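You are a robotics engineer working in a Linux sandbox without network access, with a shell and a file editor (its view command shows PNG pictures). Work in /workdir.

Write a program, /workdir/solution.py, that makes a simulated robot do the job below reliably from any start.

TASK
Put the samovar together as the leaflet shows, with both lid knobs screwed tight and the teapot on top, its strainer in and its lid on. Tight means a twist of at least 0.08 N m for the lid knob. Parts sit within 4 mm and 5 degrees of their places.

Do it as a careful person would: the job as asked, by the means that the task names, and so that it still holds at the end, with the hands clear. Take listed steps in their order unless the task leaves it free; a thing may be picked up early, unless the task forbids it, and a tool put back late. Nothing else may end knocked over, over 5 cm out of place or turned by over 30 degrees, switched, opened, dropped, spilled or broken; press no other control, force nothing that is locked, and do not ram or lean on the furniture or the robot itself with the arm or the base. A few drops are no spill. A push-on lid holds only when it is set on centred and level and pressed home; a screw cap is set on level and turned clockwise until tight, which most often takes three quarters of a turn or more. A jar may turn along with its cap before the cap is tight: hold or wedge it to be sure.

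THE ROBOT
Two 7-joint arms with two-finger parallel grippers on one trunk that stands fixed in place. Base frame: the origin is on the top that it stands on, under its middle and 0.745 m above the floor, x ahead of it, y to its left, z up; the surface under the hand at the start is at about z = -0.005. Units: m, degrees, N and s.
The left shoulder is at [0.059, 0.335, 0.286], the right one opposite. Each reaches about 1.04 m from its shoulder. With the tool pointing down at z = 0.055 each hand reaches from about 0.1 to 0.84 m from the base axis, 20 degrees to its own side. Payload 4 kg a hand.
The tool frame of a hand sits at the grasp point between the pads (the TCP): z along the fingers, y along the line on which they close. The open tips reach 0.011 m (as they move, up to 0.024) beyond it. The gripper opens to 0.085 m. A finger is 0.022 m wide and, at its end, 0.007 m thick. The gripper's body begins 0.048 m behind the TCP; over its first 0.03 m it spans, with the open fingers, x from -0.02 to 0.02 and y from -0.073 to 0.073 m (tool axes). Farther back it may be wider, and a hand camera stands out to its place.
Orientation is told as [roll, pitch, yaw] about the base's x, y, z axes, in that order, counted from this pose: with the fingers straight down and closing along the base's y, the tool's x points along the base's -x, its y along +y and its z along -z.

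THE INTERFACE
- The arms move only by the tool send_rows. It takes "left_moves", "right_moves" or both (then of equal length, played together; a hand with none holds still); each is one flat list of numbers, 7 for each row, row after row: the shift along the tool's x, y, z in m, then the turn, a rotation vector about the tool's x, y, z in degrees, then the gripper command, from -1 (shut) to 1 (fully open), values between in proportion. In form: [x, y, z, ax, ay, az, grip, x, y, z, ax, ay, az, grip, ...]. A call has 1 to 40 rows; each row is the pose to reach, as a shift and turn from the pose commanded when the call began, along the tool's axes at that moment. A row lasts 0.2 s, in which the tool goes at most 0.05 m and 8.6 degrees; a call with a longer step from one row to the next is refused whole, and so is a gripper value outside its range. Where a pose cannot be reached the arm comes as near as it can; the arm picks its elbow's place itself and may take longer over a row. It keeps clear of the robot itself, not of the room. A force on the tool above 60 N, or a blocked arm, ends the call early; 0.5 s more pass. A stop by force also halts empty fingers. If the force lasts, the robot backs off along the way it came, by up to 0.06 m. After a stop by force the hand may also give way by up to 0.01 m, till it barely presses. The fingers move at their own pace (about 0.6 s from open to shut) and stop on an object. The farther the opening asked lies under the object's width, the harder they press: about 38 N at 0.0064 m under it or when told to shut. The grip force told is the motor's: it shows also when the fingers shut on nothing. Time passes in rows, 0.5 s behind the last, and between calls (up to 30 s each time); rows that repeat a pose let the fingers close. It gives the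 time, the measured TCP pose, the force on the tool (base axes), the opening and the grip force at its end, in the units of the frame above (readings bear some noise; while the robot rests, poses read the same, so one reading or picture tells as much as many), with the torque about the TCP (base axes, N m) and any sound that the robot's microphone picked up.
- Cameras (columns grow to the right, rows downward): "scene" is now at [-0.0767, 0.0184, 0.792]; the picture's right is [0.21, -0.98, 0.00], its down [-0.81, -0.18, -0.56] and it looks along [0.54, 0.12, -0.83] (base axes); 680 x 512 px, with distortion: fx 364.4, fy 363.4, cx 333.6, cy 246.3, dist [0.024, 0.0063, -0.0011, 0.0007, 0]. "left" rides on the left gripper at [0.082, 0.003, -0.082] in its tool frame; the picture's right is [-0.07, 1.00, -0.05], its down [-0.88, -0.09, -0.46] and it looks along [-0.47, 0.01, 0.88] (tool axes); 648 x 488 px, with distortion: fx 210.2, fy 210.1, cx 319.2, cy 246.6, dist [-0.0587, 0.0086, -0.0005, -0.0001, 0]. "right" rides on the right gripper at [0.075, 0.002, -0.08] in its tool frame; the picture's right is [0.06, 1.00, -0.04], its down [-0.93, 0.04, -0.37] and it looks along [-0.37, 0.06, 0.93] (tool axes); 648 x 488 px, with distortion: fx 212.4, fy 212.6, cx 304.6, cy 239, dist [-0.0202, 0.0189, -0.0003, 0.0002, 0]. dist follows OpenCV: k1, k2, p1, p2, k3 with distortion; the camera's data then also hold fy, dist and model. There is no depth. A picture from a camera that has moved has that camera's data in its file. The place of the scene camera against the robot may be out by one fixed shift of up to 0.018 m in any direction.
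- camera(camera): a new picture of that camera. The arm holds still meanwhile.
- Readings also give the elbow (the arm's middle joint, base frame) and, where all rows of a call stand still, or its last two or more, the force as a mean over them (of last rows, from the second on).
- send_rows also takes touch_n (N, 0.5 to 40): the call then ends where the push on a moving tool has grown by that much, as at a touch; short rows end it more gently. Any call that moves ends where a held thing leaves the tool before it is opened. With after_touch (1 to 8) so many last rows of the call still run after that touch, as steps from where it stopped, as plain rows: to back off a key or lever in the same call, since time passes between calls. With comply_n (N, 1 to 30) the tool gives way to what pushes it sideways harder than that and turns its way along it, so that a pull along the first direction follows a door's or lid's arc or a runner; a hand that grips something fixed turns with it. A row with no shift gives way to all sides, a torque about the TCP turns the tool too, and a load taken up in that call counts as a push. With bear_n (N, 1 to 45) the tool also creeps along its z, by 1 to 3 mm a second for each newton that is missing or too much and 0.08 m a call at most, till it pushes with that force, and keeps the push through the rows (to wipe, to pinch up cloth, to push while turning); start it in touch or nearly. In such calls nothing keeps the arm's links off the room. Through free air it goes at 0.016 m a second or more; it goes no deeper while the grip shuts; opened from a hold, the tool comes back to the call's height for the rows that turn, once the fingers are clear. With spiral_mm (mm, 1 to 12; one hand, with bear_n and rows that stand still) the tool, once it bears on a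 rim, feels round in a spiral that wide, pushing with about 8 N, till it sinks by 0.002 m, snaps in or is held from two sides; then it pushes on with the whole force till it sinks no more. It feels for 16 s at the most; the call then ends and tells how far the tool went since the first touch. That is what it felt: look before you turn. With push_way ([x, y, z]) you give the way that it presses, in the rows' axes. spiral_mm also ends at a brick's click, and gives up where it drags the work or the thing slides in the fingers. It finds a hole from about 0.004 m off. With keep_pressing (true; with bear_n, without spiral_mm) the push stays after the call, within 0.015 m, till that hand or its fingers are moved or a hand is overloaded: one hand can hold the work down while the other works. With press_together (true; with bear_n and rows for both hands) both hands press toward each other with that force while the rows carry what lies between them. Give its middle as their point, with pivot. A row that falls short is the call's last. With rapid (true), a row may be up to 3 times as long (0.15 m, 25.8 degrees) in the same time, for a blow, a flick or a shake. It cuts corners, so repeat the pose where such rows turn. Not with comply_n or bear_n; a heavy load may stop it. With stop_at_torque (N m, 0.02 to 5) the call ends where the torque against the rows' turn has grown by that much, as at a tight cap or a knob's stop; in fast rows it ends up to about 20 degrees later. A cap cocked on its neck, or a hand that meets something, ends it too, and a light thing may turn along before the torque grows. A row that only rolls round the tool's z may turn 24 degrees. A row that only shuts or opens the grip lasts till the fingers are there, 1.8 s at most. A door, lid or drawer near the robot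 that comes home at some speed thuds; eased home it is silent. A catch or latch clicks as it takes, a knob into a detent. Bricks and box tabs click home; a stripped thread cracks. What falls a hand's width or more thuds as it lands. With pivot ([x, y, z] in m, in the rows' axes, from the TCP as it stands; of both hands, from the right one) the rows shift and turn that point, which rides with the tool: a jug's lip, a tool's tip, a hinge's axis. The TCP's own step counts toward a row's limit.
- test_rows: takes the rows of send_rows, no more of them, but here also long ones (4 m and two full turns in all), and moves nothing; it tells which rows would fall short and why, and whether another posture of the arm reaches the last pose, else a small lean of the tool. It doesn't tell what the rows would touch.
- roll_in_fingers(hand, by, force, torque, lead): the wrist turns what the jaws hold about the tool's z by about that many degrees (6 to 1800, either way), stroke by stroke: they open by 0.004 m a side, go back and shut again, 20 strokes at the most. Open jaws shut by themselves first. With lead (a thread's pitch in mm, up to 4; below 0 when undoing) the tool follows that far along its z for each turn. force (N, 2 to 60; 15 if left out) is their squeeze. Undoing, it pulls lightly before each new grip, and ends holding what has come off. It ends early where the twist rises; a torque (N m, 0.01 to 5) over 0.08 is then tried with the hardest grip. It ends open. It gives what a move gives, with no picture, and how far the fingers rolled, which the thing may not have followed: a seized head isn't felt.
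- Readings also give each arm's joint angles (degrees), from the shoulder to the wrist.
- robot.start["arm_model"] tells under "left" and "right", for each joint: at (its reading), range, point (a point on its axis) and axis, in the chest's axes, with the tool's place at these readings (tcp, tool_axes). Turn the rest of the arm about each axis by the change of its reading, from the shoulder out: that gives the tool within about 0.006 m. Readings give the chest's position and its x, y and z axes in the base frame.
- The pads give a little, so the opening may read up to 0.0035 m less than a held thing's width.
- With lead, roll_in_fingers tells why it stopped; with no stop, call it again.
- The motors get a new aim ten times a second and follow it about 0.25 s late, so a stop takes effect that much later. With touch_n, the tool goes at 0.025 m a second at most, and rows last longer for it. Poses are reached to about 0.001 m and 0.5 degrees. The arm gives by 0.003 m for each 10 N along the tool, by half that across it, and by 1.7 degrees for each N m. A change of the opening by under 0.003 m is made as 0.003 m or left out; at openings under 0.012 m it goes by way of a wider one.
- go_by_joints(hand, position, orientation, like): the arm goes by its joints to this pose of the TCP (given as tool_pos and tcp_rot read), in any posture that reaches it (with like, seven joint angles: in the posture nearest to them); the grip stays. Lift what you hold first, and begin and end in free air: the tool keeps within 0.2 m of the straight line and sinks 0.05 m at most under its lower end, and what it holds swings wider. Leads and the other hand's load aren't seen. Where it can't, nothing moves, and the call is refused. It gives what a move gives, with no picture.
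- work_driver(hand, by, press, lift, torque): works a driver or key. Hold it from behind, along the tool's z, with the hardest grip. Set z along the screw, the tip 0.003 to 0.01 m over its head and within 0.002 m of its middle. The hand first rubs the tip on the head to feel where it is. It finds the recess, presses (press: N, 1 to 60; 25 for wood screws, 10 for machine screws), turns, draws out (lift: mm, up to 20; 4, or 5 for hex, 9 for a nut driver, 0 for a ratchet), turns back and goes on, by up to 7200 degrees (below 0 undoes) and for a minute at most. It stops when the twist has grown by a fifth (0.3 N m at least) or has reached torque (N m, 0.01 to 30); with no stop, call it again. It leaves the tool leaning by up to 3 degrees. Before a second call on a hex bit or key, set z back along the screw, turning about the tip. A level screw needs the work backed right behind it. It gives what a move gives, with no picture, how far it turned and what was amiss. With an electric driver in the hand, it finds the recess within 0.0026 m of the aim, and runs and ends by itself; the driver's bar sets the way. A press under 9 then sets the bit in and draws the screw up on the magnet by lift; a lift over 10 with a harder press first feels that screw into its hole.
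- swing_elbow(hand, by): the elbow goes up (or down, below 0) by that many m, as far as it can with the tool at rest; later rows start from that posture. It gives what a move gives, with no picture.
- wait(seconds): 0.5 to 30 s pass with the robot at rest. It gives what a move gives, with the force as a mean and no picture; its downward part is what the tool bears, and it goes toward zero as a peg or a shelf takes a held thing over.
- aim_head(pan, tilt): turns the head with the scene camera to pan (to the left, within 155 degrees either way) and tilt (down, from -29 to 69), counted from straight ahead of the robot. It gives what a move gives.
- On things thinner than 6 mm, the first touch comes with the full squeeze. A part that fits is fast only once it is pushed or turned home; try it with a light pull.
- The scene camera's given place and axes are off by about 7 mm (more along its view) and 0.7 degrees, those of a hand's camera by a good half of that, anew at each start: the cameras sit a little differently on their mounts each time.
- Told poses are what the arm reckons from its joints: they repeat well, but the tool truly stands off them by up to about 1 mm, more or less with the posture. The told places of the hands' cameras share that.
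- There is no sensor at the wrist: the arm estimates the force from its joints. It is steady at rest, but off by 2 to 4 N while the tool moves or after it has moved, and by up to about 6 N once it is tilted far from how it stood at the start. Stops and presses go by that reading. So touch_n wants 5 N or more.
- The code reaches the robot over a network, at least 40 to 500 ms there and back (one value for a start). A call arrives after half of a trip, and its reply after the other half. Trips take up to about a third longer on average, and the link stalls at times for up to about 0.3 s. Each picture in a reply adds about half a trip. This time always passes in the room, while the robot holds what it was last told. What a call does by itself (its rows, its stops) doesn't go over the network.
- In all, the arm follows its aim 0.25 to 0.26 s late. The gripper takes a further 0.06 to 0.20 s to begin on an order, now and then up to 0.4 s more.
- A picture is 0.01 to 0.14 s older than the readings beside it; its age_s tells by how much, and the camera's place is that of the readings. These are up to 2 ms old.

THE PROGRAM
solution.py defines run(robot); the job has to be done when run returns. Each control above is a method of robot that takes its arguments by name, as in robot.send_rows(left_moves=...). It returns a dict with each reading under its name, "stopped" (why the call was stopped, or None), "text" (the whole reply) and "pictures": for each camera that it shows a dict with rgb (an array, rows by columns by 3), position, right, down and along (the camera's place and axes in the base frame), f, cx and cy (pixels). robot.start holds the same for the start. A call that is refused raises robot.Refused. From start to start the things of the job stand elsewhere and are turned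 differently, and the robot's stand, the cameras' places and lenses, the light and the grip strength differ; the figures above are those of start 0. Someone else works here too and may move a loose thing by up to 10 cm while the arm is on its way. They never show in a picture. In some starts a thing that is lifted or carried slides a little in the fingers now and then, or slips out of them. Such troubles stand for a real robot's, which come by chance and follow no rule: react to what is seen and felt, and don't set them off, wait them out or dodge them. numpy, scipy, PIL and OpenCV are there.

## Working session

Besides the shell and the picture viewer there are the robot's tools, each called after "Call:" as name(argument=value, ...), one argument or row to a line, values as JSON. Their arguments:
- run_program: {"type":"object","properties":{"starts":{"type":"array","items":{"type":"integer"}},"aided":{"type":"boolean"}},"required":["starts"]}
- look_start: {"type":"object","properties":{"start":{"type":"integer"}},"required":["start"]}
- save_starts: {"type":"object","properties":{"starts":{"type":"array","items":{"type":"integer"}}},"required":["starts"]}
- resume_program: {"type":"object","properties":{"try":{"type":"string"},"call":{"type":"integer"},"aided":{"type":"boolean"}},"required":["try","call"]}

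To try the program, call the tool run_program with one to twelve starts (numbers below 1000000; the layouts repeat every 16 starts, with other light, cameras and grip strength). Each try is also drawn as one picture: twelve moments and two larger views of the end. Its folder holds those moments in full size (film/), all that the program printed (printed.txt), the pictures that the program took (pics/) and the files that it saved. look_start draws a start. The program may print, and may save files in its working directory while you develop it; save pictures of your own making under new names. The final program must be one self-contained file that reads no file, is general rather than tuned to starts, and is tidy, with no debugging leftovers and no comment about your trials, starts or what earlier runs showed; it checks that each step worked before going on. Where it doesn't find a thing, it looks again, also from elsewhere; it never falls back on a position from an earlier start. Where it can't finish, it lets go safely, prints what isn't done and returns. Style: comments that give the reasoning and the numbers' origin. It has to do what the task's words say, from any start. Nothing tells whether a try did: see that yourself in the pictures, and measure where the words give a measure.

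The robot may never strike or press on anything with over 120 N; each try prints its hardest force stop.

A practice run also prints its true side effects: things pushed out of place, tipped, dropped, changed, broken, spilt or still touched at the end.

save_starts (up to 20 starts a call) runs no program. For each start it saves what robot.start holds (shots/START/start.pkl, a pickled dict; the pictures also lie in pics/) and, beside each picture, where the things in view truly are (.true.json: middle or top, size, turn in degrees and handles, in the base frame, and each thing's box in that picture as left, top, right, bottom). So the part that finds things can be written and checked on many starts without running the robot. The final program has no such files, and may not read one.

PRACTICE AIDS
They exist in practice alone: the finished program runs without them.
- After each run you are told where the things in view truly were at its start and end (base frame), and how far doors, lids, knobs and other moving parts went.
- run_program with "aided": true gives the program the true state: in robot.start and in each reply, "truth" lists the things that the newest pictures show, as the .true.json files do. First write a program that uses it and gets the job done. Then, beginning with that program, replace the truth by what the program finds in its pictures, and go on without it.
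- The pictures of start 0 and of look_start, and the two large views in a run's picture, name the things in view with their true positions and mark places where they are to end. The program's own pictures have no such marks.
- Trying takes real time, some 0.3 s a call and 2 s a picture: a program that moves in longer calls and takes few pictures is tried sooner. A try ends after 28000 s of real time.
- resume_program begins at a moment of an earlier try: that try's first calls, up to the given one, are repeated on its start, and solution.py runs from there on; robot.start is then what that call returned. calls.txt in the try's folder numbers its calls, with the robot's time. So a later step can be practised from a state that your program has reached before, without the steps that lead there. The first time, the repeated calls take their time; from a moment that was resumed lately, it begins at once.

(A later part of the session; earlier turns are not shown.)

```bash
cd /workdir; cat src/10_geometry.py src/15_arm.py
```

```text
import collections
import copy
import functools
import itertools
import math

import cv2
import numpy as np
from scipy import ndimage
from scipy.optimize import least_squares
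from scipy.spatial.transform import Rotation


class Trouble(Exception):
    """A step did not go as planned; the text says what was seen or felt."""


# --------------------------------------------------------------------------------------
# Geometry. Lengths are in m, angles in degrees, and a pose is a 4 x 4 matrix.
# --------------------------------------------------------------------------------------

UP = np.array([0.0, 0.0, 1.0])
FINGERS_DOWN = np.diag([-1.0, 1.0, -1.0, 1.0])  # the tool at roll, pitch and yaw 0


def unit(v):
    return np.asarray(v, float) / (np.linalg.norm(v, axis=-1, keepdims=True) + 1e-12)


def wrap(angle, period=360.0):
    return (angle + period / 2) % period - period / 2


def heading(v):
    return math.degrees(math.atan2(v[1], v[0]))


def angle_between(a, b):
    return math.degrees(math.acos(np.clip(unit(a) @ unit(b), -1, 1)))


def shift(x=0.0, y=0.0, z=0.0):
    pose = np.eye(4)
    pose[:3, 3] = x, y, z
    return pose


def turn(x=0.0, y=0.0, z=0.0):
    """The turn by a rotation vector."""
    pose = np.eye(4)
    pose[:3, :3] = cv2.Rodrigues(np.radians([x, y, z]))[0]
    return pose


def turn_of(pose):
    return Rotation.from_matrix(pose[:3, :3]).as_rotvec(degrees=True)


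def inverse(pose):
    out = np.eye(4)
    out[:3, :3] = pose[:3, :3].T
    out[:3, 3] = -pose[:3, :3].T @ pose[:3, 3]
    return out


def carry(pose, points):
    return np.asarray(points, float) @ pose[:3, :3].T + pose[:3, 3]


def moved_to(pose, place):
    out = pose.copy()
    out[:3, 3] = place
    return out


def swing(a, b):
    """The shortest turn that takes direction a to direction b."""
    axis = np.cross(a, b)
    if np.linalg.norm(axis) < 1e-9:
        axis = np.cross(a, np.eye(3)[np.argmin(np.abs(a))])
    return turn(*unit(axis) * angle_between(a, b))


def distance(a, b):
    return float(np.linalg.norm(a[:3, 3] - b[:3, 3]))


def angle_apart(a, b):
    return math.degrees(math.acos(np.clip((np.sum(a[:3, :3] * b[:3, :3]) - 1) / 2, -1, 1)))


def tilt_of(pose):
    return angle_between(pose[:3, 2], UP)


def levelled(pose):
    return shift(*pose[:3, 3]) @ turn(z=heading(pose[:, 0]))


def circle(radius, z=0.0, count=24):
    a = np.arange(count) * 2 * np.pi / count
    return np.stack([radius * np.cos(a), radius * np.sin(a), np.full(count, z)], 1)


def between(a, b, step, step_turn=7.5):
    """Poses from a (left out) to b, in steps no longer than those given."""
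    rotation = turn_of(inverse(a) @ b)
    count = max(1, math.ceil(max(distance(a, b) / step, np.linalg.norm(rotation) / step_turn)))
    return [moved_to(a @ turn(*rotation * s), a[:3, 3] * (1 - s) + b[:3, 3] * s)
            for s in np.arange(1, count + 1) / count]


class Solids:
    """Boxes and cylinders that the hands and their loads keep away from."""

    def __init__(self, solids):
        self.into = np.array([inverse(pose) for pose, _, _ in solids], np.float32)
        self.half = np.array([half for _, half, _ in solids], np.float32)
        self.round = np.array([is_round for _, _, is_round in solids])

    def gaps(self, points, which=slice(None)):
        into, half = self.into[which], self.half[which, None]
        local = points.astype(np.float32) @ into[:, :3, :3].transpose(0, 2, 1) + into[:, None, :3, 3]
        out = np.abs(local) - half
        is_round = self.round[which]
        out[is_round, :, 0] = np.hypot(local[is_round, :, 0], local[is_round, :, 1]) - half[is_round, :, 0]
        out[is_round, :, 1] = -1
        return np.linalg.norm(np.maximum(out, 0), axis=2) + np.minimum(out.max(2), 0)

    def gap(self, points):
        """The least distance from the points to any solid (below 0: inside); exact up to 6 cm."""
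        middle = points.mean(0, keepdims=True)
        near = self.gaps(middle)[:, 0] < np.linalg.norm(points - middle, axis=1).max() + 0.06
        return min(0.06, float(self.gaps(points, near).min())) if near.any() else 0.06


def box(x, y, z):
    """A box, given by its two bounds along each axis."""
    bounds = np.array([x, y, z], float)
    return shift(*bounds.mean(1)), np.abs(bounds[:, 1] - bounds[:, 0]) / 2, False


def cylinder(radius, z0, z1, x=0.0, y=0.0):
    return shift(x, y, (z0 + z1) / 2), np.array([radius, radius, abs(z1 - z0) / 2]), True


def placed(pose, solids):
    return [(pose @ own, half, is_round) for own, half, is_round in solids]


def skin(solids, spacing):
    """Points on the surfaces of solids."""
    points = []
    for pose, half, is_round in solids:
        ticks = [np.linspace(-h, h, math.ceil(2 * h / spacing) + 1) for h in half]
        if is_round:
            count = max(8, math.ceil(2 * np.pi * half[0] / spacing))
            local = np.vstack([circle(half[0], z, count) for z in ticks[2]])
        else:
            local = np.stack(np.meshgrid(*ticks), -1).reshape(-1, 3)
            local = local[(np.abs(local) >= half - 1e-9).any(1)]
        points.append(carry(pose, local))
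    return np.vstack(points)


# --------------------------------------------------------------------------------------
# The arms
# --------------------------------------------------------------------------------------

OPEN = 0.085
EYE = np.array([0.08, 0, -0.08])  # about where a hand's camera sits, in the tool frame
# The joints' working ranges: short of their stops, of a stretched elbow and of a straight wrist.
JOINTS_LOW = np.array([-125, -60, -90, 16, -125, 12, -165])
JOINTS_HIGH = np.array([125, 120, 90, 143, 125, 114, 165])


def tip_reach(opening):
    """How far the finger tips stand beyond the TCP: 11 mm open, 24 mm shut, on a 57 mm link's arc."""
    return 0.024 - 0.0572 + math.sqrt(0.0572 ** 2 - (min(opening, OPEN) / 2 - 0.006) ** 2)


def finger_solids(opening):
    """Pads, finger backs and links, in the tool frame, as one hand's camera shows the other hand."""
    tip, y = tip_reach(opening), opening / 2
    solids = []
    for side in (-1, 1):
        solids += [box((-0.011, 0.011), (side * y, side * (y + 0.0075)), (tip - 0.038, tip)),
                   box((-0.009, 0.009), (side * (y + 0.007), side * (y + 0.014)), (tip - 0.038, tip - 0.007)),
                   box((-0.015, 0.015), (side * y, side * (y + 0.019)), (tip - 0.045, tip - 0.038)),
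                   box((-0.02, 0.02), (side * y, side * (y + 0.032)), (tip - 0.058, tip - 0.046)),
                   box((-0.02, 0.02), (side * y / 2, side * min(y + 0.048, 0.073)), (tip - 0.075, tip - 0.058))]
    return solids + [box((-0.02, 0.02), (-0.07, 0.07), (-0.093, tip - 0.075))]


# The palm, the plug box behind it, the hand camera, the wrist's housing and the wrist.
HAND_SOLIDS = [box((-0.032, 0.032), (-0.04, 0.04), (-0.09, -0.058)),
               cylinder(0.04, -0.15, -0.09),
               box((-0.054, -0.03), (-0.02, 0.02), (-0.122, -0.082)),
               box((0.064, 0.108), (-0.02, 0.02), (-0.12, -0.077)),
               box((0.04, 0.088), (-0.047, 0.047), (-0.175, -0.135)),
               cylinder(0.042, -0.35, -0.15)]


@functools.lru_cache(maxsize=None)
def hand_points(opening):
    return np.vstack([skin(finger_solids(opening), 0.011), skin(HAND_SOLIDS, 0.025)])


class Arm:
    """One arm: its reach, its readings and its moves."""

    def __init__(self, robot, name):
        self.robot, self.name = robot, name
        model = robot.start["arm_model"][name]
        points = np.array(model["point"])
        self.shoulder = np.array([*points[0, :2], points[1, 2]]) + robot.start["chest position"]
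        self.upper = np.linalg.norm(points[3] - points[1])
        self.fore = np.linalg.norm(points[5] - points[3])
        self.hand = np.linalg.norm(points[5] - model["tcp"])
        # The two arms are mirror images: their rolling joints count the other way round.
        self.signs = np.array([-1, 1, 1, 1, 1, 1, 1] if name == "left" else [1, 1, -1, 1, -1, 1, -1])
        self.asked = OPEN  # the opening last commanded
        self.held = None  # the thing in the fingers,
        self.hold = None  # its pose in the tool frame,
        self.width = 0.0  # and the opening at which they took it
        self.read(robot.start)
        self.aim = self.pose  # the pose last commanded, from which rows are counted

    def read(self, reply):
        self.reply = reply
        self.pose = shift(*reply[self.name + "_tool_pos"])
        self.pose[:3, :3] = Rotation.from_euler("xyz", reply[self.name + "_tcp_rot"], degrees=True).as_matrix()
        self.pose = self.pose @ FINGERS_DOWN
        self.force = np.array(reply[self.name + "_force"])
        self.torque = np.array(reply[self.name + "_ft_torque"])
        self.opening = reply[self.name + "_gripper_width"]
        self.joints = np.array(reply[self.name + "_joint angles"])
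        return reply

    def posture(self, tool):
        """The joint angles for a pose, with the elbow straight up. A wrist out of reach is drawn in level."""
        x, y, z = tool[:3, 3] - self.hand * tool[:3, 2] - self.shoulder
        a, b = self.upper, self.fore
        shortest, longest = (math.sqrt(a * a + b * b + 2 * a * b * math.cos(math.radians(bend)))
                             for bend in (JOINTS_HIGH[3] + 1, JOINTS_LOW[3] - 1))
        d = min(max(math.sqrt(x * x + y * y + z * z), shortest), longest)
        pan = heading([x, y])
        bend = math.degrees(math.acos((d * d - a * a - b * b) / (2 * a * b)))
        lean = math.degrees(math.acos(min(z / d, 1)) - math.acos((a * a + d * d - b * b) / (2 * a * d)))
        m = (turn(z=pan) @ turn(y=lean + bend))[:3, :3].T @ tool[:3, :3] * [-1, -1, 1]
        return np.array([pan, lean, 0, bend, heading(m[:, 2]), math.degrees(math.acos(np.clip(m[2, 2], -1, 1))),
                         heading([-m[2, 0], m[2, 1]])])

    def pose_at(self, q):
        return (shift(*self.shoulder) @ turn(z=q[0]) @ turn(y=q[1]) @ shift(z=self.upper) @ turn(y=q[3])
                @ shift(z=self.fore) @ turn(z=q[4]) @ turn(y=q[5]) @ shift(z=self.hand) @ turn(z=q[6] + 180))

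    def ease(self, tool):
        """Degrees left before the first joint leaves its working range (below 0: out of reach)."""
        q = self.posture(tool)
        return float(np.minimum(q - JOINTS_LOW, JOINTS_HIGH - q).min())

    def points(self, opening=None):
        """Points on the hand and on what it holds, in the tool frame."""
        points = hand_points(round(self.opening if opening is None else opening, 3))
        return points if self.held is None else np.vstack([points, carry(self.hold, self.held.kind.skin)])

    def gap(self, tool, points, solids):
        """How near the solids come to points on the hand, or to the underside of the arm's two long links."""
        gap = solids.gap(carry(tool, points))
        wrist = carry(tool, -self.hand * UP)
        if wrist[2] < 0.42:
            pan, lean = self.posture(tool)[:2]
            elbow = self.shoulder + self.upper * (turn(z=pan) @ turn(y=lean))[:3, 2]
            line = np.vstack([np.linspace((self.shoulder + elbow) / 2, elbow, 7), np.linspace(elbow, wrist, 9)])
            underside = carry(turn(z=pan), [(0, -0.06, -0.03), (0, 0, -0.05), (0, 0.06, -0.03)])
            gap = min(gap, solids.gap((line[:, None] + underside).reshape(-1, 3)))
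        return gap

    def command(self, control, **arguments):
        """Calls a control that moves the arm by itself; later rows count from where it ended."""
        try:
            self.read(getattr(self.robot, control)(hand=self.name, **arguments))
        except self.robot.Refused as refusal:
            raise Trouble(f"{control} was refused: {refusal}") from refusal
        self.aim = self.pose
        return self.reply

    def play(self, poses, opening=None, **options):
        """Sends poses as rows. Returns why the arm was stopped, or None."""
        if opening is not None:
            self.asked = float(np.clip(opening, 0, OPEN))
        poses = list(poses)
        while poses:
            # A call takes 40 rows, and a rotation vector only names turns under half a circle.
            back, rows = inverse(self.aim), []
            while poses and len(rows) < 40 and (not rows or np.linalg.norm(rows[-1][3:6]) < 150):
                self.aim = poses.pop(0)
                step = back @ self.aim
                rows.append([*step[:3, 3], *turn_of(step), 2 * self.asked / OPEN - 1])
            try:
                self.read(self.robot.send_rows(**{self.name + "_moves": np.ravel(rows).tolist()}, **options))
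            except self.robot.Refused as refusal:
                self.aim = inverse(back)
                raise Trouble(f"a move was refused: {refusal}") from refusal
            short = distance(self.pose, self.aim) > 0.012
            yields = "bear_n" in options or "comply_n" in options
            if self.reply["stopped"] or short or yields:
                self.aim = self.pose
            if self.reply["stopped"] or (short and not yields):
                return self.reply["stopped"] or "the arm fell short"
        return None

    def go(self, tool, step=0.03, opening=None, **options):
        """A straight move through free air."""
        stopped = self.play(between(self.aim, tool, step), opening, **options)
        if stopped:
            raise Trouble(f"the {self.name} arm stopped: {stopped}")

    def grip(self, opening):
        self.play([self.aim] * 2, opening)

    def route(self, goal, solids, points):
        """The lowest way up, across and down that keeps clear of everything: by 25 mm if there is one.

        Across, the joints move evenly, so none meets its stop and an upright load stays upright.
        Next to its ends the way may be as near to things as the ends are themselves.
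        """
        def column(end, last_joint):
            postures = [self.posture(shift(z=z) @ end) for z in np.arange(0, max(0.5 - end[2, 3], 0.01), 0.03)]
            for q in postures:
                q[6] = last_joint + wrap(q[6] - last_joint)
            low, high = np.minimum(JOINTS_LOW, postures[0]), np.maximum(JOINTS_HIGH, postures[0])
            postures = np.clip(postures, low, high)
            return postures, [end] + [self.pose_at(q) for q in postures[1:]]

        def clear(poses, margin):
            return all(self.gap(tool, points, solids)
                       > min(margin, *(gap - 0.003 + 0.1 * distance(tool, end) for end, gap in ends))
                       for tool in poses)

        ends = [(end, self.gap(end, points, solids)) for end in (self.aim, goal)]
        over_start, rise = column(self.aim, self.joints[6] * self.signs[6])
        over_goal, fall = column(goal, self.posture(goal)[6])
        # A longer way passes above the tallest loose part, in case one has been moved unseen.
        above = 0.09 if distance(self.aim, goal) > 0.1 else -1
        price = [[k + 20 * (carry(tool, points)[:, 2].min() < above) for k, tool in enumerate(poses)]
                 for poses in (rise, fall)]
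        for margin in (0.025, 0.012, 0.005):
            heights = [range(len(list(itertools.takewhile(lambda tool: clear([tool], margin), poses))))
                       for poses in (rise, fall)]
            for i, j in sorted(itertools.product(*heights), key=lambda ij: price[0][ij[0]] + price[1][ij[1]]):
                qa, qb = over_start[i], over_goal[j]
                count = math.ceil(max(np.abs(qb - qa)[:4].max() / 1.2, np.abs(qb - qa).max() / 2.5, 1))
                if not clear((self.pose_at(qa + (qb - qa) * s) for s in (0.5, 0.25, 0.75, 0.1, 0.9)), margin):
                    continue
                across = [self.pose_at(qa + (qb - qa) * k / count) for k in range(1, count)]
                if clear(across, margin):
                    return rise[1:i + 1] + across + fall[j::-1]
        raise Trouble(f"the {self.name} arm has no free way to {np.round(goal[:3, 3], 2)}")

    def travel(self, goal, solids, opening=None):
        """Goes to a pose round whatever stands in the way."""
        points = self.points() if opening is None else np.vstack([self.points(), self.points(opening)])
        fine = [self.aim]
        for tool in self.route(goal, solids, points):
            fine += between(fine[-1], tool, 0.006, 1.2)
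        rows = [self.aim]
        for tool, following in zip(fine[1:], fine[2:]):  # as few rows as their limits allow
            if distance(rows[-1], following) > 0.04 or angle_apart(rows[-1], following) > 8.4:
                rows.append(tool)
        stopped = self.play(rows[1:] + [goal], opening)
        if stopped:
            raise Trouble(f"the {self.name} arm stopped: {stopped}")
```

```bash
cd /workdir; cat src/20_shapes.py src/25_parts.py
```

```text
# --------------------------------------------------------------------------------------
# The parts. Their measures are read from close pictures, with the board's grid as the rule.
# --------------------------------------------------------------------------------------

def lathe(*profile, pose=shift()):
    """A turned shape: (radius, height) in mm, from the underside outward, up and in again."""
    return pose, np.array(profile) / 1000


def rod(*stops):
    """Round bars that join stops, each given as x, y, z and radius in mm."""
    lathes = []
    for (*a, radius_a), (*b, radius_b) in zip(stops, stops[1:]):
        length = math.dist(a, b)
        lathes.append(lathe((0, 0), (radius_a, 0), (radius_b, length), (0, length),
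                            pose=shift(*np.divide(a, 1000)) @ swing(UP, np.subtract(b, a))))
    return lathes


class Shape:
    """What a thing looks like: the edges that its turned shapes show from a given place.

    A small thing's inner edges blur. It is known by its silhouette alone, and by its `tone`:
    a mix of red, green and blue that is higher inside the silhouette than outside.
    """

    def __init__(self, lathes, tone=None):
        self.tone = tone
        cones, corners, walls = [], [], []
        for pose, profile in lathes:
            axes = pose[:3, :3]
            spacing = 0.012 * math.sqrt((np.ptp(profile, axis=0) * [2, 1]).max())  # 1 mm on a stud, 5 on the body
            normals = unit(np.diff(profile, axis=0)[:, ::-1] * [1, -1])
            for a, b, normal in zip(profile, profile[1:], normals):
                height = b[1] - a[1] or 1e-5
                cones.append([*carry(pose, a[1] * UP), *axes[:, 2] * np.sign(height), abs(height), a[0], b[0]])
                count = round(math.dist(a, b) / spacing)
                for s in (np.arange(count) + 0.5) / max(count, 1):
                    radius, z = a + (b - a) * s
                    if abs(normal[0]) > 0.05:
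                        walls.append([*carry(pose, z * UP), *axes[:, 2], radius, *normal])
            for (radius, z), before, after in zip(profile[1:], normals, normals[1:]):
                out = circle(1, 0, math.ceil(2 * np.pi * radius / spacing)) @ axes.T
                corners.append(np.hstack([carry(pose, z * UP) + radius * out, np.cross(axes[:, 2], out)]
                                         + [n[0] * out + n[1] * axes[:, 2] for n in (before, after)]))
        self.cones, self.corners, self.walls = np.array(cones), np.vstack(corners), np.array(walls)

    def hides(self, points, eye):
        """Which points lie behind the shape; all in its own frame."""
        foot, axis, (height, r0, r1) = self.cones[:, :3], self.cones[:, 3:6], self.cones[:, 6:].T
        slope, ways, start = (r1 - r0) / height, points - eye, eye - foot
        level, climb = (start * axis).sum(1), ways @ axis.T
        radius = r0 + slope * level
        # A ray meets a cone where a t^2 + 2 b t + c = 0; t is 1 at the point.
        a = (ways ** 2).sum(1, keepdims=True) - climb ** 2 * (1 + slope ** 2)
        b = ways @ start.T - climb * (level + slope * radius)
        c = (start ** 2).sum(1) - level ** 2 - radius ** 2
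        hidden = np.zeros(len(points), bool)
        with np.errstate(invalid="ignore", divide="ignore"):
            root = np.sqrt(b * b - a * c)
            for t in ((-b - root) / a, (-b + root) / a):
                hidden |= ((t > 0) & (t < 1) & (np.abs(level + t * climb - height / 2) <= height / 2)).any(1)
        return hidden

    def edges(self, eye):
        """Points on the outlines and sharp corners seen from `eye`, and the edges' directions there."""
        place, tangent, before, after = np.split(self.corners, 4, axis=1)
        faces = [((eye - place) * normal).sum(1) > 0 for normal in (before, after)]
        sharp = (before * after).sum(1) < 0.7
        kept = (faces[0] != faces[1]) | (faces[0] & sharp)
        found = [(place[kept], tangent[kept], unit(before + after)[kept])]
        middle, axis, radius, outward, upward = np.split(self.walls, [3, 6, 7, 8], axis=1)
        above = ((eye - middle) * axis).sum(1, keepdims=True)
        aside = eye - middle - above * axis
        grazing = (radius - upward * above / outward) / (np.linalg.norm(aside, axis=1, keepdims=True) + 1e-9)
        kept = np.abs(grazing[:, 0]) < 1
        for side in (-1, 1):
            out = grazing * unit(aside) + side * np.sqrt(np.abs(1 - grazing ** 2)) * np.cross(axis, unit(aside))
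            found.append(((middle + radius * out)[kept], (outward * axis - upward * out)[kept],
                          (outward * out + upward * axis)[kept]))
        points, tangents, normals = map(np.vstack, zip(*found))
        beside = points + 0.0003 * normals
        seen = ~self.hides(2 * beside - eye if self.tone else beside, eye)
        tangents *= np.sign((np.cross(tangents, points - eye) * normals).sum(1, keepdims=True))  # clockwise
        return points[seen], tangents[seen]
class Kind:
    """A kind of thing. Its frame lies in the middle of its foot, with z along its axis.

    core, marks: its turned shapes. The marks are those that show how a round core is turned.
    solids: the room that it takes. period: the turn after which it looks the same (0: any).
    colour: bounds on lightness, red over green and green over blue, as logarithms against the board's.
    tilts: the turns about its x at which it can lie still. grips: see `grip`.
    """

    def __init__(self, name, core, solids, colour, marks=(), period=0, tilts=(0,), grips=(), tone=None):
        self.name, self.solids, self.period, self.grips = name, solids, period, grips
        self.colour = colour
        self.shape, self.core = Shape([*core, *marks], tone), Shape(core, tone)
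        self.marks = marks and Shape(marks)
        self.skin = self.shape.corners[::3, :3]
        self.middle = UP * self.shape.corners[:, 2].max() / 2
        self.radius = np.linalg.norm(self.skin - self.middle, axis=1).max()
        self.rests = []  # with the middle over the origin
        for tilt in tilts:
            rest = turn(x=tilt) @ shift(*-self.middle)
            self.rests.append(shift(z=-carry(rest, self.shape.corners[:, :3])[:, 2].min()) @ rest if tilt else shift())

    def stances(self, rest):
        """The turns about the vertical in which a search has to try one of the rests."""
        if 5 < tilt_of(rest) < 175:
            return [turn(z=yaw) @ rest for yaw in range(0, 360, 24)]
        return [turn(z=yaw) @ rest for yaw in range(0, self.period if self.period and not self.marks else 1, 30)]


class Thing:
    """A thing of some kind, and where it is believed to be."""

    def __init__(self, kind, pose=None):
        self.kind, self.pose = kind, pose
        self.views = []  # the close views taken since it was last moved
        self.misses = []  # the places where it was expected, and was not

    @property
    def middle(self):
        return carry(self.pose, self.kind.middle)

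    def lost(self):
        """Forgets where the thing is, and gives the trouble to raise."""
        self.misses.append(self.middle)
        self.pose, self.views = None, []
        return Trouble(f"the {self.kind.name} is not where it was")


Grasp = collections.namedtuple("Grasp", "pose width cost")


def grip(z, width, yaws=range(0, 360, 15), tilts=range(-165, 181, 15), aside=0.0, depth=0.005, cost=0.0):
    """Ways to pinch a thing across its axis at height z, with the finger tips `depth` beyond that place.

    Slanted pads may also take it off their middle, which keeps their lower corners off the table.
    """
    return [Grasp(turn(z=yaw) @ shift(0, aside, z) @ turn(y=tilt) @ FINGERS_DOWN
                  @ shift(off, 0, depth - tip_reach(width)), width, cost + 500 * abs(off))
            for yaw in yaws for tilt in tilts for off in ((0, -0.004, 0.004) if tilt % 90 == 45 else (0,))]


def ring(x, z):
    """One of the four rings of the tap handle's bow."""
    return lathe((4, -3), (8.2, -3), (8.2, 3), (4, 3), (4, -3), (8.2, -3), pose=shift(x, 0, z) @ turn(x=90))


PALE = (-0.9, 2.0), (0.07, 0.4), (0.06, 0.55)
BLACK = (-2.0, -0.2), (0.05, 0.33), (0.03, 0.35)
GOLDEN = (-1.0, 0.6), (0.2, 0.6), (0.3, 1.5)
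RED = (-1.5, 0.6), (0.42, 2.0), (-0.5, 1.5)

COCK = lathe((0, 65), (11.1, 65), (11.1, 92.3), (8.3, 92.3), (6.2, 89.3), (6.2, 67), (0, 67), pose=shift(y=-0.1213))
PINS = [lathe((0, 9), (2.3, 9), (2.3, 21.7), (0, 21.7), pose=shift(x)) for x in (0.062, -0.062)]
SOCKET, STUDS = Shape([COCK]), [(pin[0][0, 3], Shape([pin])) for pin in PINS]

BODY = Kind("body",
            [lathe((35, 15), (35, 45), (70, 60), (77, 80), (81, 110), (84.5, 154), (86.4, 154), (86.4, 159.3),
                   (82.7, 159.3), (74.2, 67), (0, 67))],
            [cylinder(0.087, 0.04, 0.16), box((-0.062, 0.062), (-0.062, 0.062), (0, 0.04)),
             box((-0.12, 0.12), (-0.032, 0.032), (0.115, 0.147)), box((-0.006, 0.006), (-0.157, 0), (0.055, 0.087)),
             cylinder(0.0115, 0.065, 0.0925, y=-0.1213)], PALE, period=360,
            marks=[*rod((112, -29, 139, 7.5), (112, 29, 139, 7.5)), *rod((-112, -29, 139, 7.5), (-112, 29, 139, 7.5)),
                   *rod((0, -78, 80, 6), (0, -112, 80, 6)),
                   *rod((0, -130, 80, 4.5), (0, -147.5, 78, 4.5), (0, -152.5, 56, 4.5)),
                   COCK])
LID = Kind("lid", [lathe((0, 0), (80, 0), (80, 7), (87.7, 7), (87.7, 10.5), (23.8, 11), (23.8, 35), (0, 35))],
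           [cylinder(0.088, 0, 0.011), cylinder(0.024, 0, 0.036), *(cylinder(0.0025, 0, 0.022, x) for x, _ in STUDS)],
           PALE, period=180, marks=PINS,
           grips=grip(0.026, 0.048, tilts=range(-30, 31, 10), depth=0.007))
CROWN = Kind("crown",
             [lathe((25, 20), (25, 0), (28, 0), (28, 17.6), (46, 30.6), (46, 49.5), (43.6, 49.5), (42.6, 35),
                    (20, 33.5), (20, 20))],
             [cylinder(0.028, 0, 0.02), cylinder(0.04, 0.02, 0.034), cylinder(0.046, 0.026, 0.034)]
             + [wall for yaw in range(0, 360, 30)
                for wall in placed(turn(z=yaw), [box((0.043, 0.046), (-0.012, 0.012), (0.034, 0.05))])],
             PALE, tilts=(0, 60, 90, 180),
             grips=grip(0.044, 0.0045, tilts=range(-30, 31, 10), aside=0.0445, depth=0.0065)
             + grip(0.009, 0.056, yaws=range(0, 360, 30), cost=20))
TEAPOT = Kind("teapot",
              [lathe((0, 0), (28.6, 0), (35.5, 10), (41.9, 20), (45.7, 31), (44.6, 42), (39.3, 52), (27.4, 62),
                     (27.4, 71.6), (24.9, 71.6), (24.9, 60), (40, 30), (0, 4))],
              [cylinder(0.046, 0, 0.05), cylinder(0.038, 0, 0.057), cylinder(0.028, 0, 0.072),
               box((-0.078, 0.078), (-0.007, 0.007), (0.022, 0.068))], RED, period=360,
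              marks=[*rod((40, 0, 27.6, 7), (58.5, 0, 39.2, 7), (74.4, 0, 66.3, 3.6)),
                     *rod((-36, 0, 53.5, 4), (-63, 0, 60, 4), (-73.6, 0, 45.7, 4), (-61, 0, 29, 4), (-42, 0, 26, 4))],
              grips=grip(0.068, 0.0555, tilts=(-15, -8, 0, 8, 15), depth=0.0055))
STRAINER = Kind("strainer",
                [lathe((0, 0), (18.8, 0), (22.6, 30), (27, 30), (27, 38.5), (21.5, 38.5), (16.7, 2), (0, 2))],
                [cylinder(0.022, 0, 0.03), cylinder(0.027, 0.03, 0.039)], PALE, tilts=(0, 75, 180),
                grips=grip(0.036, 0.0535, depth=0.004))
TEAPOT_LID = Kind("teapot lid",
                  [lathe((0, 0), (19, 0), (19, 7), (28, 8.7), (19, 12.3), (6.1, 15.4), (7.3, 27), (6.1, 28.5),
                         (0, 28.5))],
                  [cylinder(0.028, 0, 0.013), cylinder(0.0075, 0, 0.029)], RED, tilts=(0, 138),
                  grips=grip(0.024, 0.0145, tilts=range(-60, 61, 15))
                  + grip(0.0087, 0.056, yaws=range(0, 360, 30), cost=20))
TAP = Kind("tap handle",
           [lathe((0, 0), (5.6, 0), (6, 19), (10.4, 19), (10.4, 22.5), (3, 22.5), (3, 27)),
            ring(0, 0.035), ring(0, 0.055), ring(0.011, 0.045), ring(-0.011, 0.045)],
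           [cylinder(0.006, 0, 0.027), cylinder(0.0105, 0.019, 0.023),
            box((-0.0195, 0.0195), (-0.003, 0.003), (0.027, 0.063))], GOLDEN, period=180, tilts=(0, 100),
           grips=grip(0.048, 0.006, yaws=(0, 180), tilts=range(-40, 41, 10))
           + grip(0.045, 0.0385, yaws=(90, 270), cost=15) + grip(0.021, 0.021, yaws=(90, 270), cost=25),
           tone=(0, 1, -1))
KNOB = Kind("lid knob",
            [lathe((0, 8), (3.1, 8), (3.1, 0), (9.3, 0), (9.3, 2), (7.6, 8.5), (12.4, 15.2), (12.4, 25), (9.7, 28.7),
                   (0, 29.5))],
            [cylinder(0.0125, 0, 0.03)], BLACK, tilts=(0, 90, 180), grips=grip(0.02, 0.025), tone=(0, -0.3, -0.3))
BLOCK = Kind("wooden block", [lathe((0, 0), (25, 0), (25, 20), (6.5, 20), (6.5, 1), (0, 1))],
             [cylinder(0.025, 0, 0.02)], GOLDEN)
# The leaflet leans back by 30 degrees. It is known by its edges and by the rules between its ten panels.
LEAFLET = Kind("leaflet",
               [bar for x in (-210, -123, -41, 41, 123, 210) for bar in rod((x, 0, 0, 0.3), (x, 153, 265, 0.3))]
               + [bar for y, z in ((0, 0), (72, 125), (140, 243), (153, 265))
                  for bar in rod((-210, y, z, 0.3), (210, y, z, 0.3))],
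               placed(turn(x=-30), [box((-0.225, 0.225), (-0.008, 0.1), (0, 0.32))])
               + [box((-0.225, 0.225), (0.07, 0.2), (0, 0.13))], PALE, period=360)
```

```bash
cd /workdir; cat src/50_finding.py src/60_scene.py src/70_planning.py
```

```text
# --------------------------------------------------------------------------------------
# Finding things: their edges are laid over the pictures and moved until they fit
# --------------------------------------------------------------------------------------

def outline(view, shape, pose, others=()):
    """The edge points that a view shows of a shape, their pixels, and the way across each edge."""
    points, tangents = shape.edges(carry(inverse(pose), view.eye))
    points, ahead = carry(pose, points), carry(pose, points + 1e-4 * tangents)
    for other in others:
        into = inverse(other.pose)
        seen = ~other.kind.shape.hides(carry(into, points + 0.002 * unit(view.eye - points)), carry(into, view.eye))
        points, ahead = points[seen], ahead[seen]
    pixels = view.project(points)
    return points, pixels, unit(view.project(ahead) - pixels)[:, ::-1] * [1, -1]


def support(view, shape, pixels, across):
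    """How well the picture bears out each edge point, from -1 to 1."""
    x, y = across.T.astype(np.float32)
    grain = sample(view.grain, pixels)
    along = grain[..., 0] * (x * x - y * y) + grain[..., 1] * (2 * x * y)
    if not shape.tone:
        return along
    step = np.subtract(*(sample(view.logs, pixels + side * view.blur * across) for side in (-1.5, 1.5)))
    return (1 + along) / 2 * np.tanh(step @ np.float32(shape.tone) / 0.15)


def agreement(view, shape, pixels, across):
    """The mean support of the edge points that are in view, and their share."""
    seen = view.shows(pixels)
    return (support(view, shape, pixels, across) * seen).sum(-1) / np.maximum(seen.sum(-1), 8), seen.mean(-1)


def likeness(views, shape, pose, others=()):
    """The agreement of a shape's edges with the views that show it."""
    outlines = [(view, *outline(view, shape, pose, others)[1:]) for view in views]
    scores = [agreement(view, shape, pixels, across) for view, pixels, across in outlines if len(pixels)]
    return sum(score * share for score, share in scores) / max(sum(share for _, share in scores), len(views) / 4)


def upper_mean(scores):
    """For each column the mean over the better views; the rest may be hidden. NaN: out of the picture."""
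    wanted = np.maximum(np.ceil(0.6 * np.isfinite(scores).sum(0)), min(3, len(scores))).astype(int)
    sums = np.nancumsum(-np.sort(-scores, axis=0), axis=0)
    return sums[wanted - 1, np.arange(len(wanted))] / wanted


def sweep(views, kind, stances, spots):
    """Tries a kind in each stance on each spot. Gives the poses that fit best, one for each neighbourhood."""
    tiles = np.unique(spots[:, :2] // (0.06 + kind.radius / 2), axis=0, return_inverse=True)[1].ravel()
    scores = np.zeros((len(stances), len(spots)))
    for tile, (index, stance) in itertools.product(np.unique(tiles), enumerate(stances)):
        here = spots[tiles == tile]  # within a tile the same edges are seen
        by_view = np.full((len(views), len(here)), np.nan)
        for view, row in zip(views, by_view):
            if not view.shows(view.project(here + carry(stance, kind.middle))).any():
                continue
            points, _, across = outline(view, kind.core, shift(*here.mean(0)) @ stance)
            some = slice(None, None, len(points) // 70 + 1)
            pixels = view.project((here - here.mean(0))[:, None] + points[some])
            score, share = agreement(view, kind.core, pixels, across[some])
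            row[:] = np.where(share > 0.4, score, np.nan)
        scores[index, tiles == tile] = upper_mean(by_view)
    poses = []
    while len(poses) < 2 + len(stances) // 3 and scores.max(initial=0) > 0.1:
        index, spot = np.unravel_index(scores.argmax(), scores.shape)
        poses.append(shift(*spots[spot]) @ stances[index])
        scores[index, np.linalg.norm(spots - spots[spot], axis=1) < 0.02] = 0
    return poses


def spun(views, kind, pose, others):
    """The pose turned about its axis so that the marks fit best."""
    step = 2.5 if kind is LID else 5  # the studs are thin
    return max((pose @ turn(z=yaw) for yaw in np.arange(0, kind.period, step)),
               key=lambda turned: likeness(views, kind.marks, turned, [*others, Thing(kind, turned)]))


def nearest_edges(view, shape, pixels, across, reach):
    """How many pixels across the picture's nearest clear edge lies, and how far it is trusted (0 to 1)."""
    steps = np.arange(-int(2 * reach) - 5, int(2 * reach) + 6) / 2
    along = across[:, ::-1] * [1, -1]
    lines = pixels[:, None] + steps[:, None] * across[:, None]
    colours = np.mean([sample(view.rgb, lines + side * along[:, None]) for side in (-1, 0, 1)], 0)
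    slopes = 2 * np.linalg.norm(ndimage.gaussian_filter1d(colours, 1.2, axis=1, order=1), axis=2)
    crests = slopes == ndimage.maximum_filter1d(slopes, 3, axis=1)
    apt = np.clip(2 * support(view, shape, lines.swapaxes(0, 1), across).T, 0, 1) * view.shows(lines)
    best = (np.sqrt(slopes) * crests * apt * np.exp(-(steps / reach) ** 2 / 2)).argmax(1)
    found, strength = peaks(slopes * (np.abs(np.arange(len(steps)) - best[:, None]) <= 1))
    trust = np.minimum(strength / 25, 1) * apt[np.arange(len(best)), best]
    return found / 2, trust * view.shows(pixels) * (np.abs(found / 2) < 1.4 * reach)


def fit(views, shape, pose, frame, spreads, others=(), reach=0.005):
    """Moves a pose until the shape's edges lie on the pictures' edges.

    `spreads` tell how far it may be out: along, then about the axes of `frame`.
    """
    def moved(x):
        return frame @ nudge(x * spreads) @ inverse(frame)

    x = np.zeros(6)
    for span in np.geomspace(reach, 0.001, 5):
        slopes, misses, weights, limits = [np.zeros((0, 6))], [[]], [[]], [[]]
        changes = [moved(x + 0.01 * axis) @ inverse(moved(x)) for axis in np.eye(6)]
        for view in views:
            points, pixels, across = outline(view, shape, moved(x) @ pose, others)
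            if len(points) < 6 or not view.shows(pixels).any():
                continue
            size = max(view.pixel_size(points.mean(0)), 0.0002)
            miss, trust = nearest_edges(view, shape, pixels, across, max(span / size, 1.5))
            slopes.append(np.transpose([((view.project(carry(change, points)) - pixels) * across).sum(1) / 0.01
                                        for change in changes]))
            misses.append(miss)
            # The points of one view share their errors (0.3 pixels, 0.3 mm), so they count as 20 at most.
            weights.append(trust * min(1, 20 / (trust.sum() + 1e-6)) / (0.3 ** 2 + (0.0003 / size) ** 2))
            limits.append(np.full(len(miss), max(span / size / 2, 0.8)))
        slopes, misses, weights, limits = map(np.concatenate, (slopes, misses, weights, limits))
        step = np.zeros(6)
        for _ in range(5):
            weighed = slopes.T * weights / (1 + ((misses - slopes @ step) / limits) ** 2)
            step = np.linalg.solve(weighed @ slopes + np.eye(6), weighed @ misses - x)
        x += step
    return moved(x) @ pose
# How far a pose may be out, along and about x, y and z: of a thing that lies flat, of one that may be
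# propped up, and, in the tool's axes, of one between the pads, which leave it only to slide and to swivel.
FLAT = np.array([0.01, 0.01, 0.001, 0.3, 0.3, 20])
PROPPED = np.array([0.005, 0.005, 0.005, 12, 12, 12])
SEATED = np.array([0.003, 0.003, 0.001, 0.2, 0.2, 3])
ASKEW = np.array([0.003, 0.003, 0.003, 3, 3, 3])
MATE = np.array([0.001, 0.001, 0.0005, 0.01, 0.01, 0.01])
PINCHED = np.array([0.001, 0.0003, 0.002, 0.7, 3, 1.5])


class Scene:
    """The board and the things on and round it, as far as they are known."""

    def __init__(self, board, views, fixtures):
        self.board, self.fixtures = board, fixtures
        self.tints = {camera: np.median([view.board_colour(board) for view in views if view.camera == camera], 0)
                      for camera in {view.camera for view in views}}
        # Large things come first, so that no piece of them is taken for a small one.
        self.things = [Thing(kind) for kind in
                       (BODY, LEAFLET, LID, TEAPOT, CROWN, BLOCK, TEAPOT_LID, STRAINER, TAP, KNOB, KNOB)]
        (self.body, self.leaflet, self.lid, self.teapot, self.crown, _, self.teapot_lid, self.strainer, self.tap,
         *self.knobs) = self.things

    def others(self, *without):
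        """The things that may hide something."""
        return [thing for thing in self.things if thing.pose is not None and thing not in (self.leaflet, *without)]

    def floor(self):
        return placed(self.board, [box(*np.outer(BOARD_HALF, (-1, 1)), (-0.1, 0)),
                                   box((-2, 2), (-2, 2), (-0.2, -BOARD_THICK))])

    def obstacles(self, *without):
        """All that stands on the table. What lies outside the searched area counts as full up to 0.25 m."""
        known = self.leaflet.pose is not None
        solids = self.fixtures + placed(self.board, [box((-2, 2), (0.45 if known else 0.22, 2), (0, 0.25)),
                                                     box((-2, -0.7), (-2, 2), (0, 0.25))])
        for thing in self.others(*without) + [self.leaflet] * known:
            solids = solids + placed(thing.pose, thing.kind.solids)
        return solids

    def spots(self, middle, half, step):
        """A grid of places where a thing may lie: on the board, the table and the samovar's lid."""
        ticks = [np.arange(-h, h + step / 2, step) + at for h, at in zip(half, carry(inverse(self.board), middle))]
        grid = np.stack(np.meshgrid(*ticks, [0.0]), -1).reshape(-1, 3)
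        grid[(np.abs(grid[:, :2]) > BOARD_HALF).any(1), 2] = -BOARD_THICK
        spots = carry(self.board, grid)
        if self.lid.pose is not None:
            raised = spots * [1, 1, 0] + (self.lid.pose[2, 3] + 0.011) * UP
            spots = np.vstack([spots, raised[np.linalg.norm(raised - self.lid.middle, axis=1) < 0.085]])
        return spots

    def coloured(self, views, kind, places):
        """At which places most views show the kind's colour. All but pale metal stands out from its surround."""
        shares = []
        for view in views:
            colours = (view.logs - self.tints[view.camera]) @ np.float32([[1 / 3, 1, 0], [1 / 3, -1, 1], [1 / 3, 0, -1]])
            mask = cv2.inRange(colours, *np.transpose(kind.colour)) / np.float32(255)
            width = round(5 * kind.radius * view.f / view.eye[2])
            share = cv2.GaussianBlur(mask, (0, 0), 2) - (kind.colour != PALE) * cv2.blur(mask, (width, width))
            pixels = view.project(places)
            shares.append(np.where(view.shows(pixels), sample(share, pixels), np.nan))
        return upper_mean(np.array(shares)) > 0.3

    def best_of(self, thing, views, poses, least):
        """Fits each of the poses, and gives the thing the best one if its likeness is above `least`."""
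        kind, others = thing.kind, self.others(thing)

        def fitted(shape, pose, spreads, reach=0.005):
            pose = fit(views, shape, pose, shift(*carry(pose, kind.middle)), spreads, others, reach)
            return likeness(views, shape, pose, others), pose

        score, pose = max((fitted(kind.core, pose, FLAT) for pose in poses), key=lambda f: f[0], default=(0, None))
        if pose is None:
            return False
        spreads = FLAT
        inside = BOARD_HALF - np.abs(carry(inverse(self.board) @ pose, kind.middle)[:2])
        if kind.grips and abs(inside.min()) < kind.radius:  # it may lie propped on the board's edge
            propped = fitted(kind.core, fitted(kind.core, pose, PROPPED, 0.008)[1], PROPPED)
            if propped[0] > score + 0.015 and angle_between(propped[1][:3, 2], pose[:3, 2]) > 3:
                (score, pose), spreads = propped, PROPPED
        if score < least:
            return False
        thing.pose = fitted(kind.shape, spun(views, kind, pose, others), spreads)[1] if kind.marks else pose
        return True

    def search(self, thing, views, middle=None, half=(0.58, 0.33), shunned=()):
        """Looks for a thing in wide views, in the usual attitude first. Tells whether it was found."""
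        kind, thing.pose, thing.views = thing.kind, None, []
        if kind is LEAFLET:  # it stands behind the board and faces it
            spots = self.spots(carry(self.board, [0, 0.26, 0]), (0.5, 0.09), 0.007)
            stances = [moved_to(self.board, 0) @ turn(z=yaw) for yaw in np.arange(-25, 26, 2.5)]
            poses = sweep(views, kind, stances, spots)[:3]  # they may be out by a panel
            return self.best_of(thing, views, [pose @ shift(x) for pose in poses for x in (0, -0.082, 0.082)], 0.38)
        spots = self.spots(self.board[:3, 3] if middle is None else middle, half, 0.004)
        taken = Solids(self.fixtures + [cylinder(0.01, -1, 1, *place[:2]) for place in shunned]
                       + [solid for other in self.others() for solid in placed(other.pose, other.kind.solids)])
        poses = []
        for rest in kind.rests:
            middle = carry(rest, kind.middle)
            free = spots[self.coloured(views, kind, spots + middle)]
            poses += sweep(views, kind, kind.stances(rest), free[taken.gaps(free + middle).min(0) > 0.005])
            if kind is not KNOB and self.best_of(thing, views, poses, 0.5):
                return True
        return self.best_of(thing, views, poses, 0.35)

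    def take_stock(self, views):
        """Looks for all things that are missing. The body's tap tells the board's front from its back."""
        for thing in self.things:
            if thing.pose is None and self.search(thing, views) and thing is self.body:
                self.board = self.board @ turn(z=180 * (thing.pose[:3, 1] @ self.board[:3, 1] < 0))

    def pin_down(self, thing, views):
        """Finds a thing's exact pose in close views, trying every attitude. Tells whether it is there."""
        middle, thing.pose = thing.middle, None
        soft = [view.softened(0.0012 / view.pixel_size(middle)) for view in views]
        spots = self.spots(middle, (0.03, 0.03), 0.0025)
        poses = [pose for rest in thing.kind.rests for pose in sweep(soft, thing.kind, thing.kind.stances(rest), spots)]
        return self.best_of(thing, views, poses, 0.4)
# --------------------------------------------------------------------------------------
# Planning: which arm, which grasp, and from where to look
# --------------------------------------------------------------------------------------

BACK = 0.06  # a grasp begins and ends this far back along the fingers
GAPE, LOOSE = 0.02, 0.012  # the fingers open this much wider than a thing to take it, and to let it go
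STEEP = math.cos(math.radians(62))  # the hand leans no further from the vertical

Plan = collections.namedtuple("Plan", "worth arm grasp goal")


def lean_of(tool):
    return math.degrees(math.acos(np.clip(-tool[2, 2], -1, 1)))


def comfort(arm, tool):
    """Up to 20 points for a pose that the arm works at easily, with the fingers down and the pads level."""
    if tool[2, 2] > -STEEP or abs(tool[2, 1]) > 0.4:
        return -math.inf
    ease = min(arm.ease(pose) for pose in (tool, tool @ shift(z=-BACK), shift(z=0.045) @ tool))
    if ease < 1:
        return -math.inf
    # With its last joint far round, the arm swings its elbow out.
    return min(ease, 20) - 0.4 * lean_of(tool) - 30 * abs(tool[2, 1]) - (arm.posture(tool)[6] / 40) ** 2


def room(arm, tool, opening, around, touched):
    """Up to 40 points for room round the hand. It may come closer to `touched`: the thing and the floor."""
    points = hand_points(round(opening, 3))
    gap = min(arm.gap(tool @ shift(z=-back), points, around) for back in (0, 0.02, BACK))
    near = touched.gap(carry(tool, points))
    if gap < 0.0015 or near < 0.001:
        return -math.inf
    return 30 * math.sqrt(min(gap / 0.02, 1)) + 10 * min(near / 0.004, 1)


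def best_plan(scene, arms, thing, start, goals, grasps):
    """The best way to take a thing from a pose to one of the goals without letting go; or None.

    `arms` and `goals` pair each choice with points of its own.
    """
    kind, around = thing.kind, Solids(scene.obstacles(thing))
    known = {}

    def once(rate, key, tool):  # many grasps of a round thing put the tool in the same pose
        key = *key, (tool.round(4) + 0).tobytes()
        if key not in known:
            known[key] = rate()
        return known[key]

    def comfort_at(arm, tool):
        return once(lambda: comfort(arm, tool), [arm], tool)

    def room_at(pose, plan, wider):
        tool, opening = pose @ plan.grasp.pose, plan.grasp.width + wider
        return once(lambda: room(plan.arm, tool, opening, around, Solids(scene.floor() + placed(pose, kind.solids))),
                    [plan.arm, opening], tool)

    ends = np.array([goal @ turn(z=yaw) for goal, _ in goals for yaw in range(0, 360, kind.period or 15)])
    bonuses = np.repeat([bonus for _, bonus in goals], len(ends) // len(goals))
    plans = []
    for (arm, favour), grasp in itertools.product(arms, grasps):
        worth = favour - grasp.cost + comfort(arm, start @ grasp.pose)
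        if worth > -math.inf:
            tools = ends @ grasp.pose
            plans += [Plan(worth + bonuses[k] + comfort_at(arm, tools[k]), arm, grasp, ends[k])
                      for k in np.flatnonzero(tools[:, 2, 2] < -STEEP)]
    best = Plan(-math.inf, None, None, None)
    for plan in sorted(plans, key=lambda plan: -plan.worth):
        if plan.worth + 80 <= best.worth:
            break
        worth = plan.worth + room_at(start, plan, GAPE)
        if worth + 40 > best.worth:
            worth += room_at(plan.goal, plan, LOOSE)
            if worth > best.worth:
                best = plan._replace(worth=worth)
    return best if best.arm else None


def free_places(scene, arms, thing):
    """A few roomy places on the board to set a thing down: the best for each arm, and for both."""
    spots = scene.spots(scene.board[:3, 3], BOARD_HALF - thing.kind.radius - 0.02, 0.03)
    spots = spots[spots[:, 2] < scene.board[2, 3] + 0.001]
    solids = Solids(scene.obstacles(thing))
    gaps = np.min([solids.gaps(spots + z * UP).min(0) for z in (0.01, 0.13)], 0)
    eases = np.array([[min(arm.ease(shift(*spot + 0.06 * UP) @ turn(z=heading(arm.shoulder - spot)) @ FINGERS_DOWN), 25)
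                       for spot in spots] for arm in arms])
    worth = 250 * np.minimum(gaps, 0.13) - 15 * np.linalg.norm(spots - thing.middle, axis=1)
    worth[gaps < thing.kind.radius + 0.015] = -math.inf
    chosen = set()
    for ease in (*eases, eases.min(0)):
        first = np.argmax(worth + ease)
        chosen |= {first, np.argmax(worth + ease - 100 * (np.linalg.norm(spots - spots[first], axis=1) < 0.08))}
    return [shift(*spots[k]) for k in sorted(chosen) if worth[k] > -math.inf]


def vantages(scene, arm, target, back, count, others):
    """Tool poses from which the hand's camera sees a point from different sides, `back` or more away."""
    solids, options = Solids(scene.obstacles() + scene.floor()), []
    leans = [shift()] + [turn(*way) for lean in (18, 38) for way in circle(lean, 0, 6)]
    for further, lean, yaw in itertools.product((0, 0.05, 0.13), leans, range(0, 360, 30)):
        tool = shift(*target) @ lean @ turn(z=yaw) @ FINGERS_DOWN @ shift(z=-back - further)
        if arm.ease(tool) > 3:
            options.append((tool, carry(tool, EYE), arm.posture(tool), 0.7 * lean_of(tool) + 250 * further))

    def usable(option):
        tool, eye = option[:2]
        return arm.gap(tool, hand_points(OPEN), solids) > 0.012 and not any(
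            other.kind.shape.hides(carry(inverse(other.pose), [target]), carry(inverse(other.pose), eye))[0]
            for other in others)

    def price(option):
        _, eye, posture, cost = option
        apart = min([50] + [angle_between(eye - target, earlier[1] - target) for earlier in chosen])
        last = chosen[-1][2] if chosen else arm.posture(arm.aim)
        return cost - apart + 0.04 * np.abs(posture - last).max() + (posture[6] / 65) ** 4

    chosen = []
    for _ in range(count):
        chosen += itertools.islice(filter(usable, sorted(options, key=price)), 1)
    if not chosen:
        raise Trouble(f"the {arm.name} hand can get no view of {np.round(target, 2)}")
    return [option[0] for option in chosen]
```

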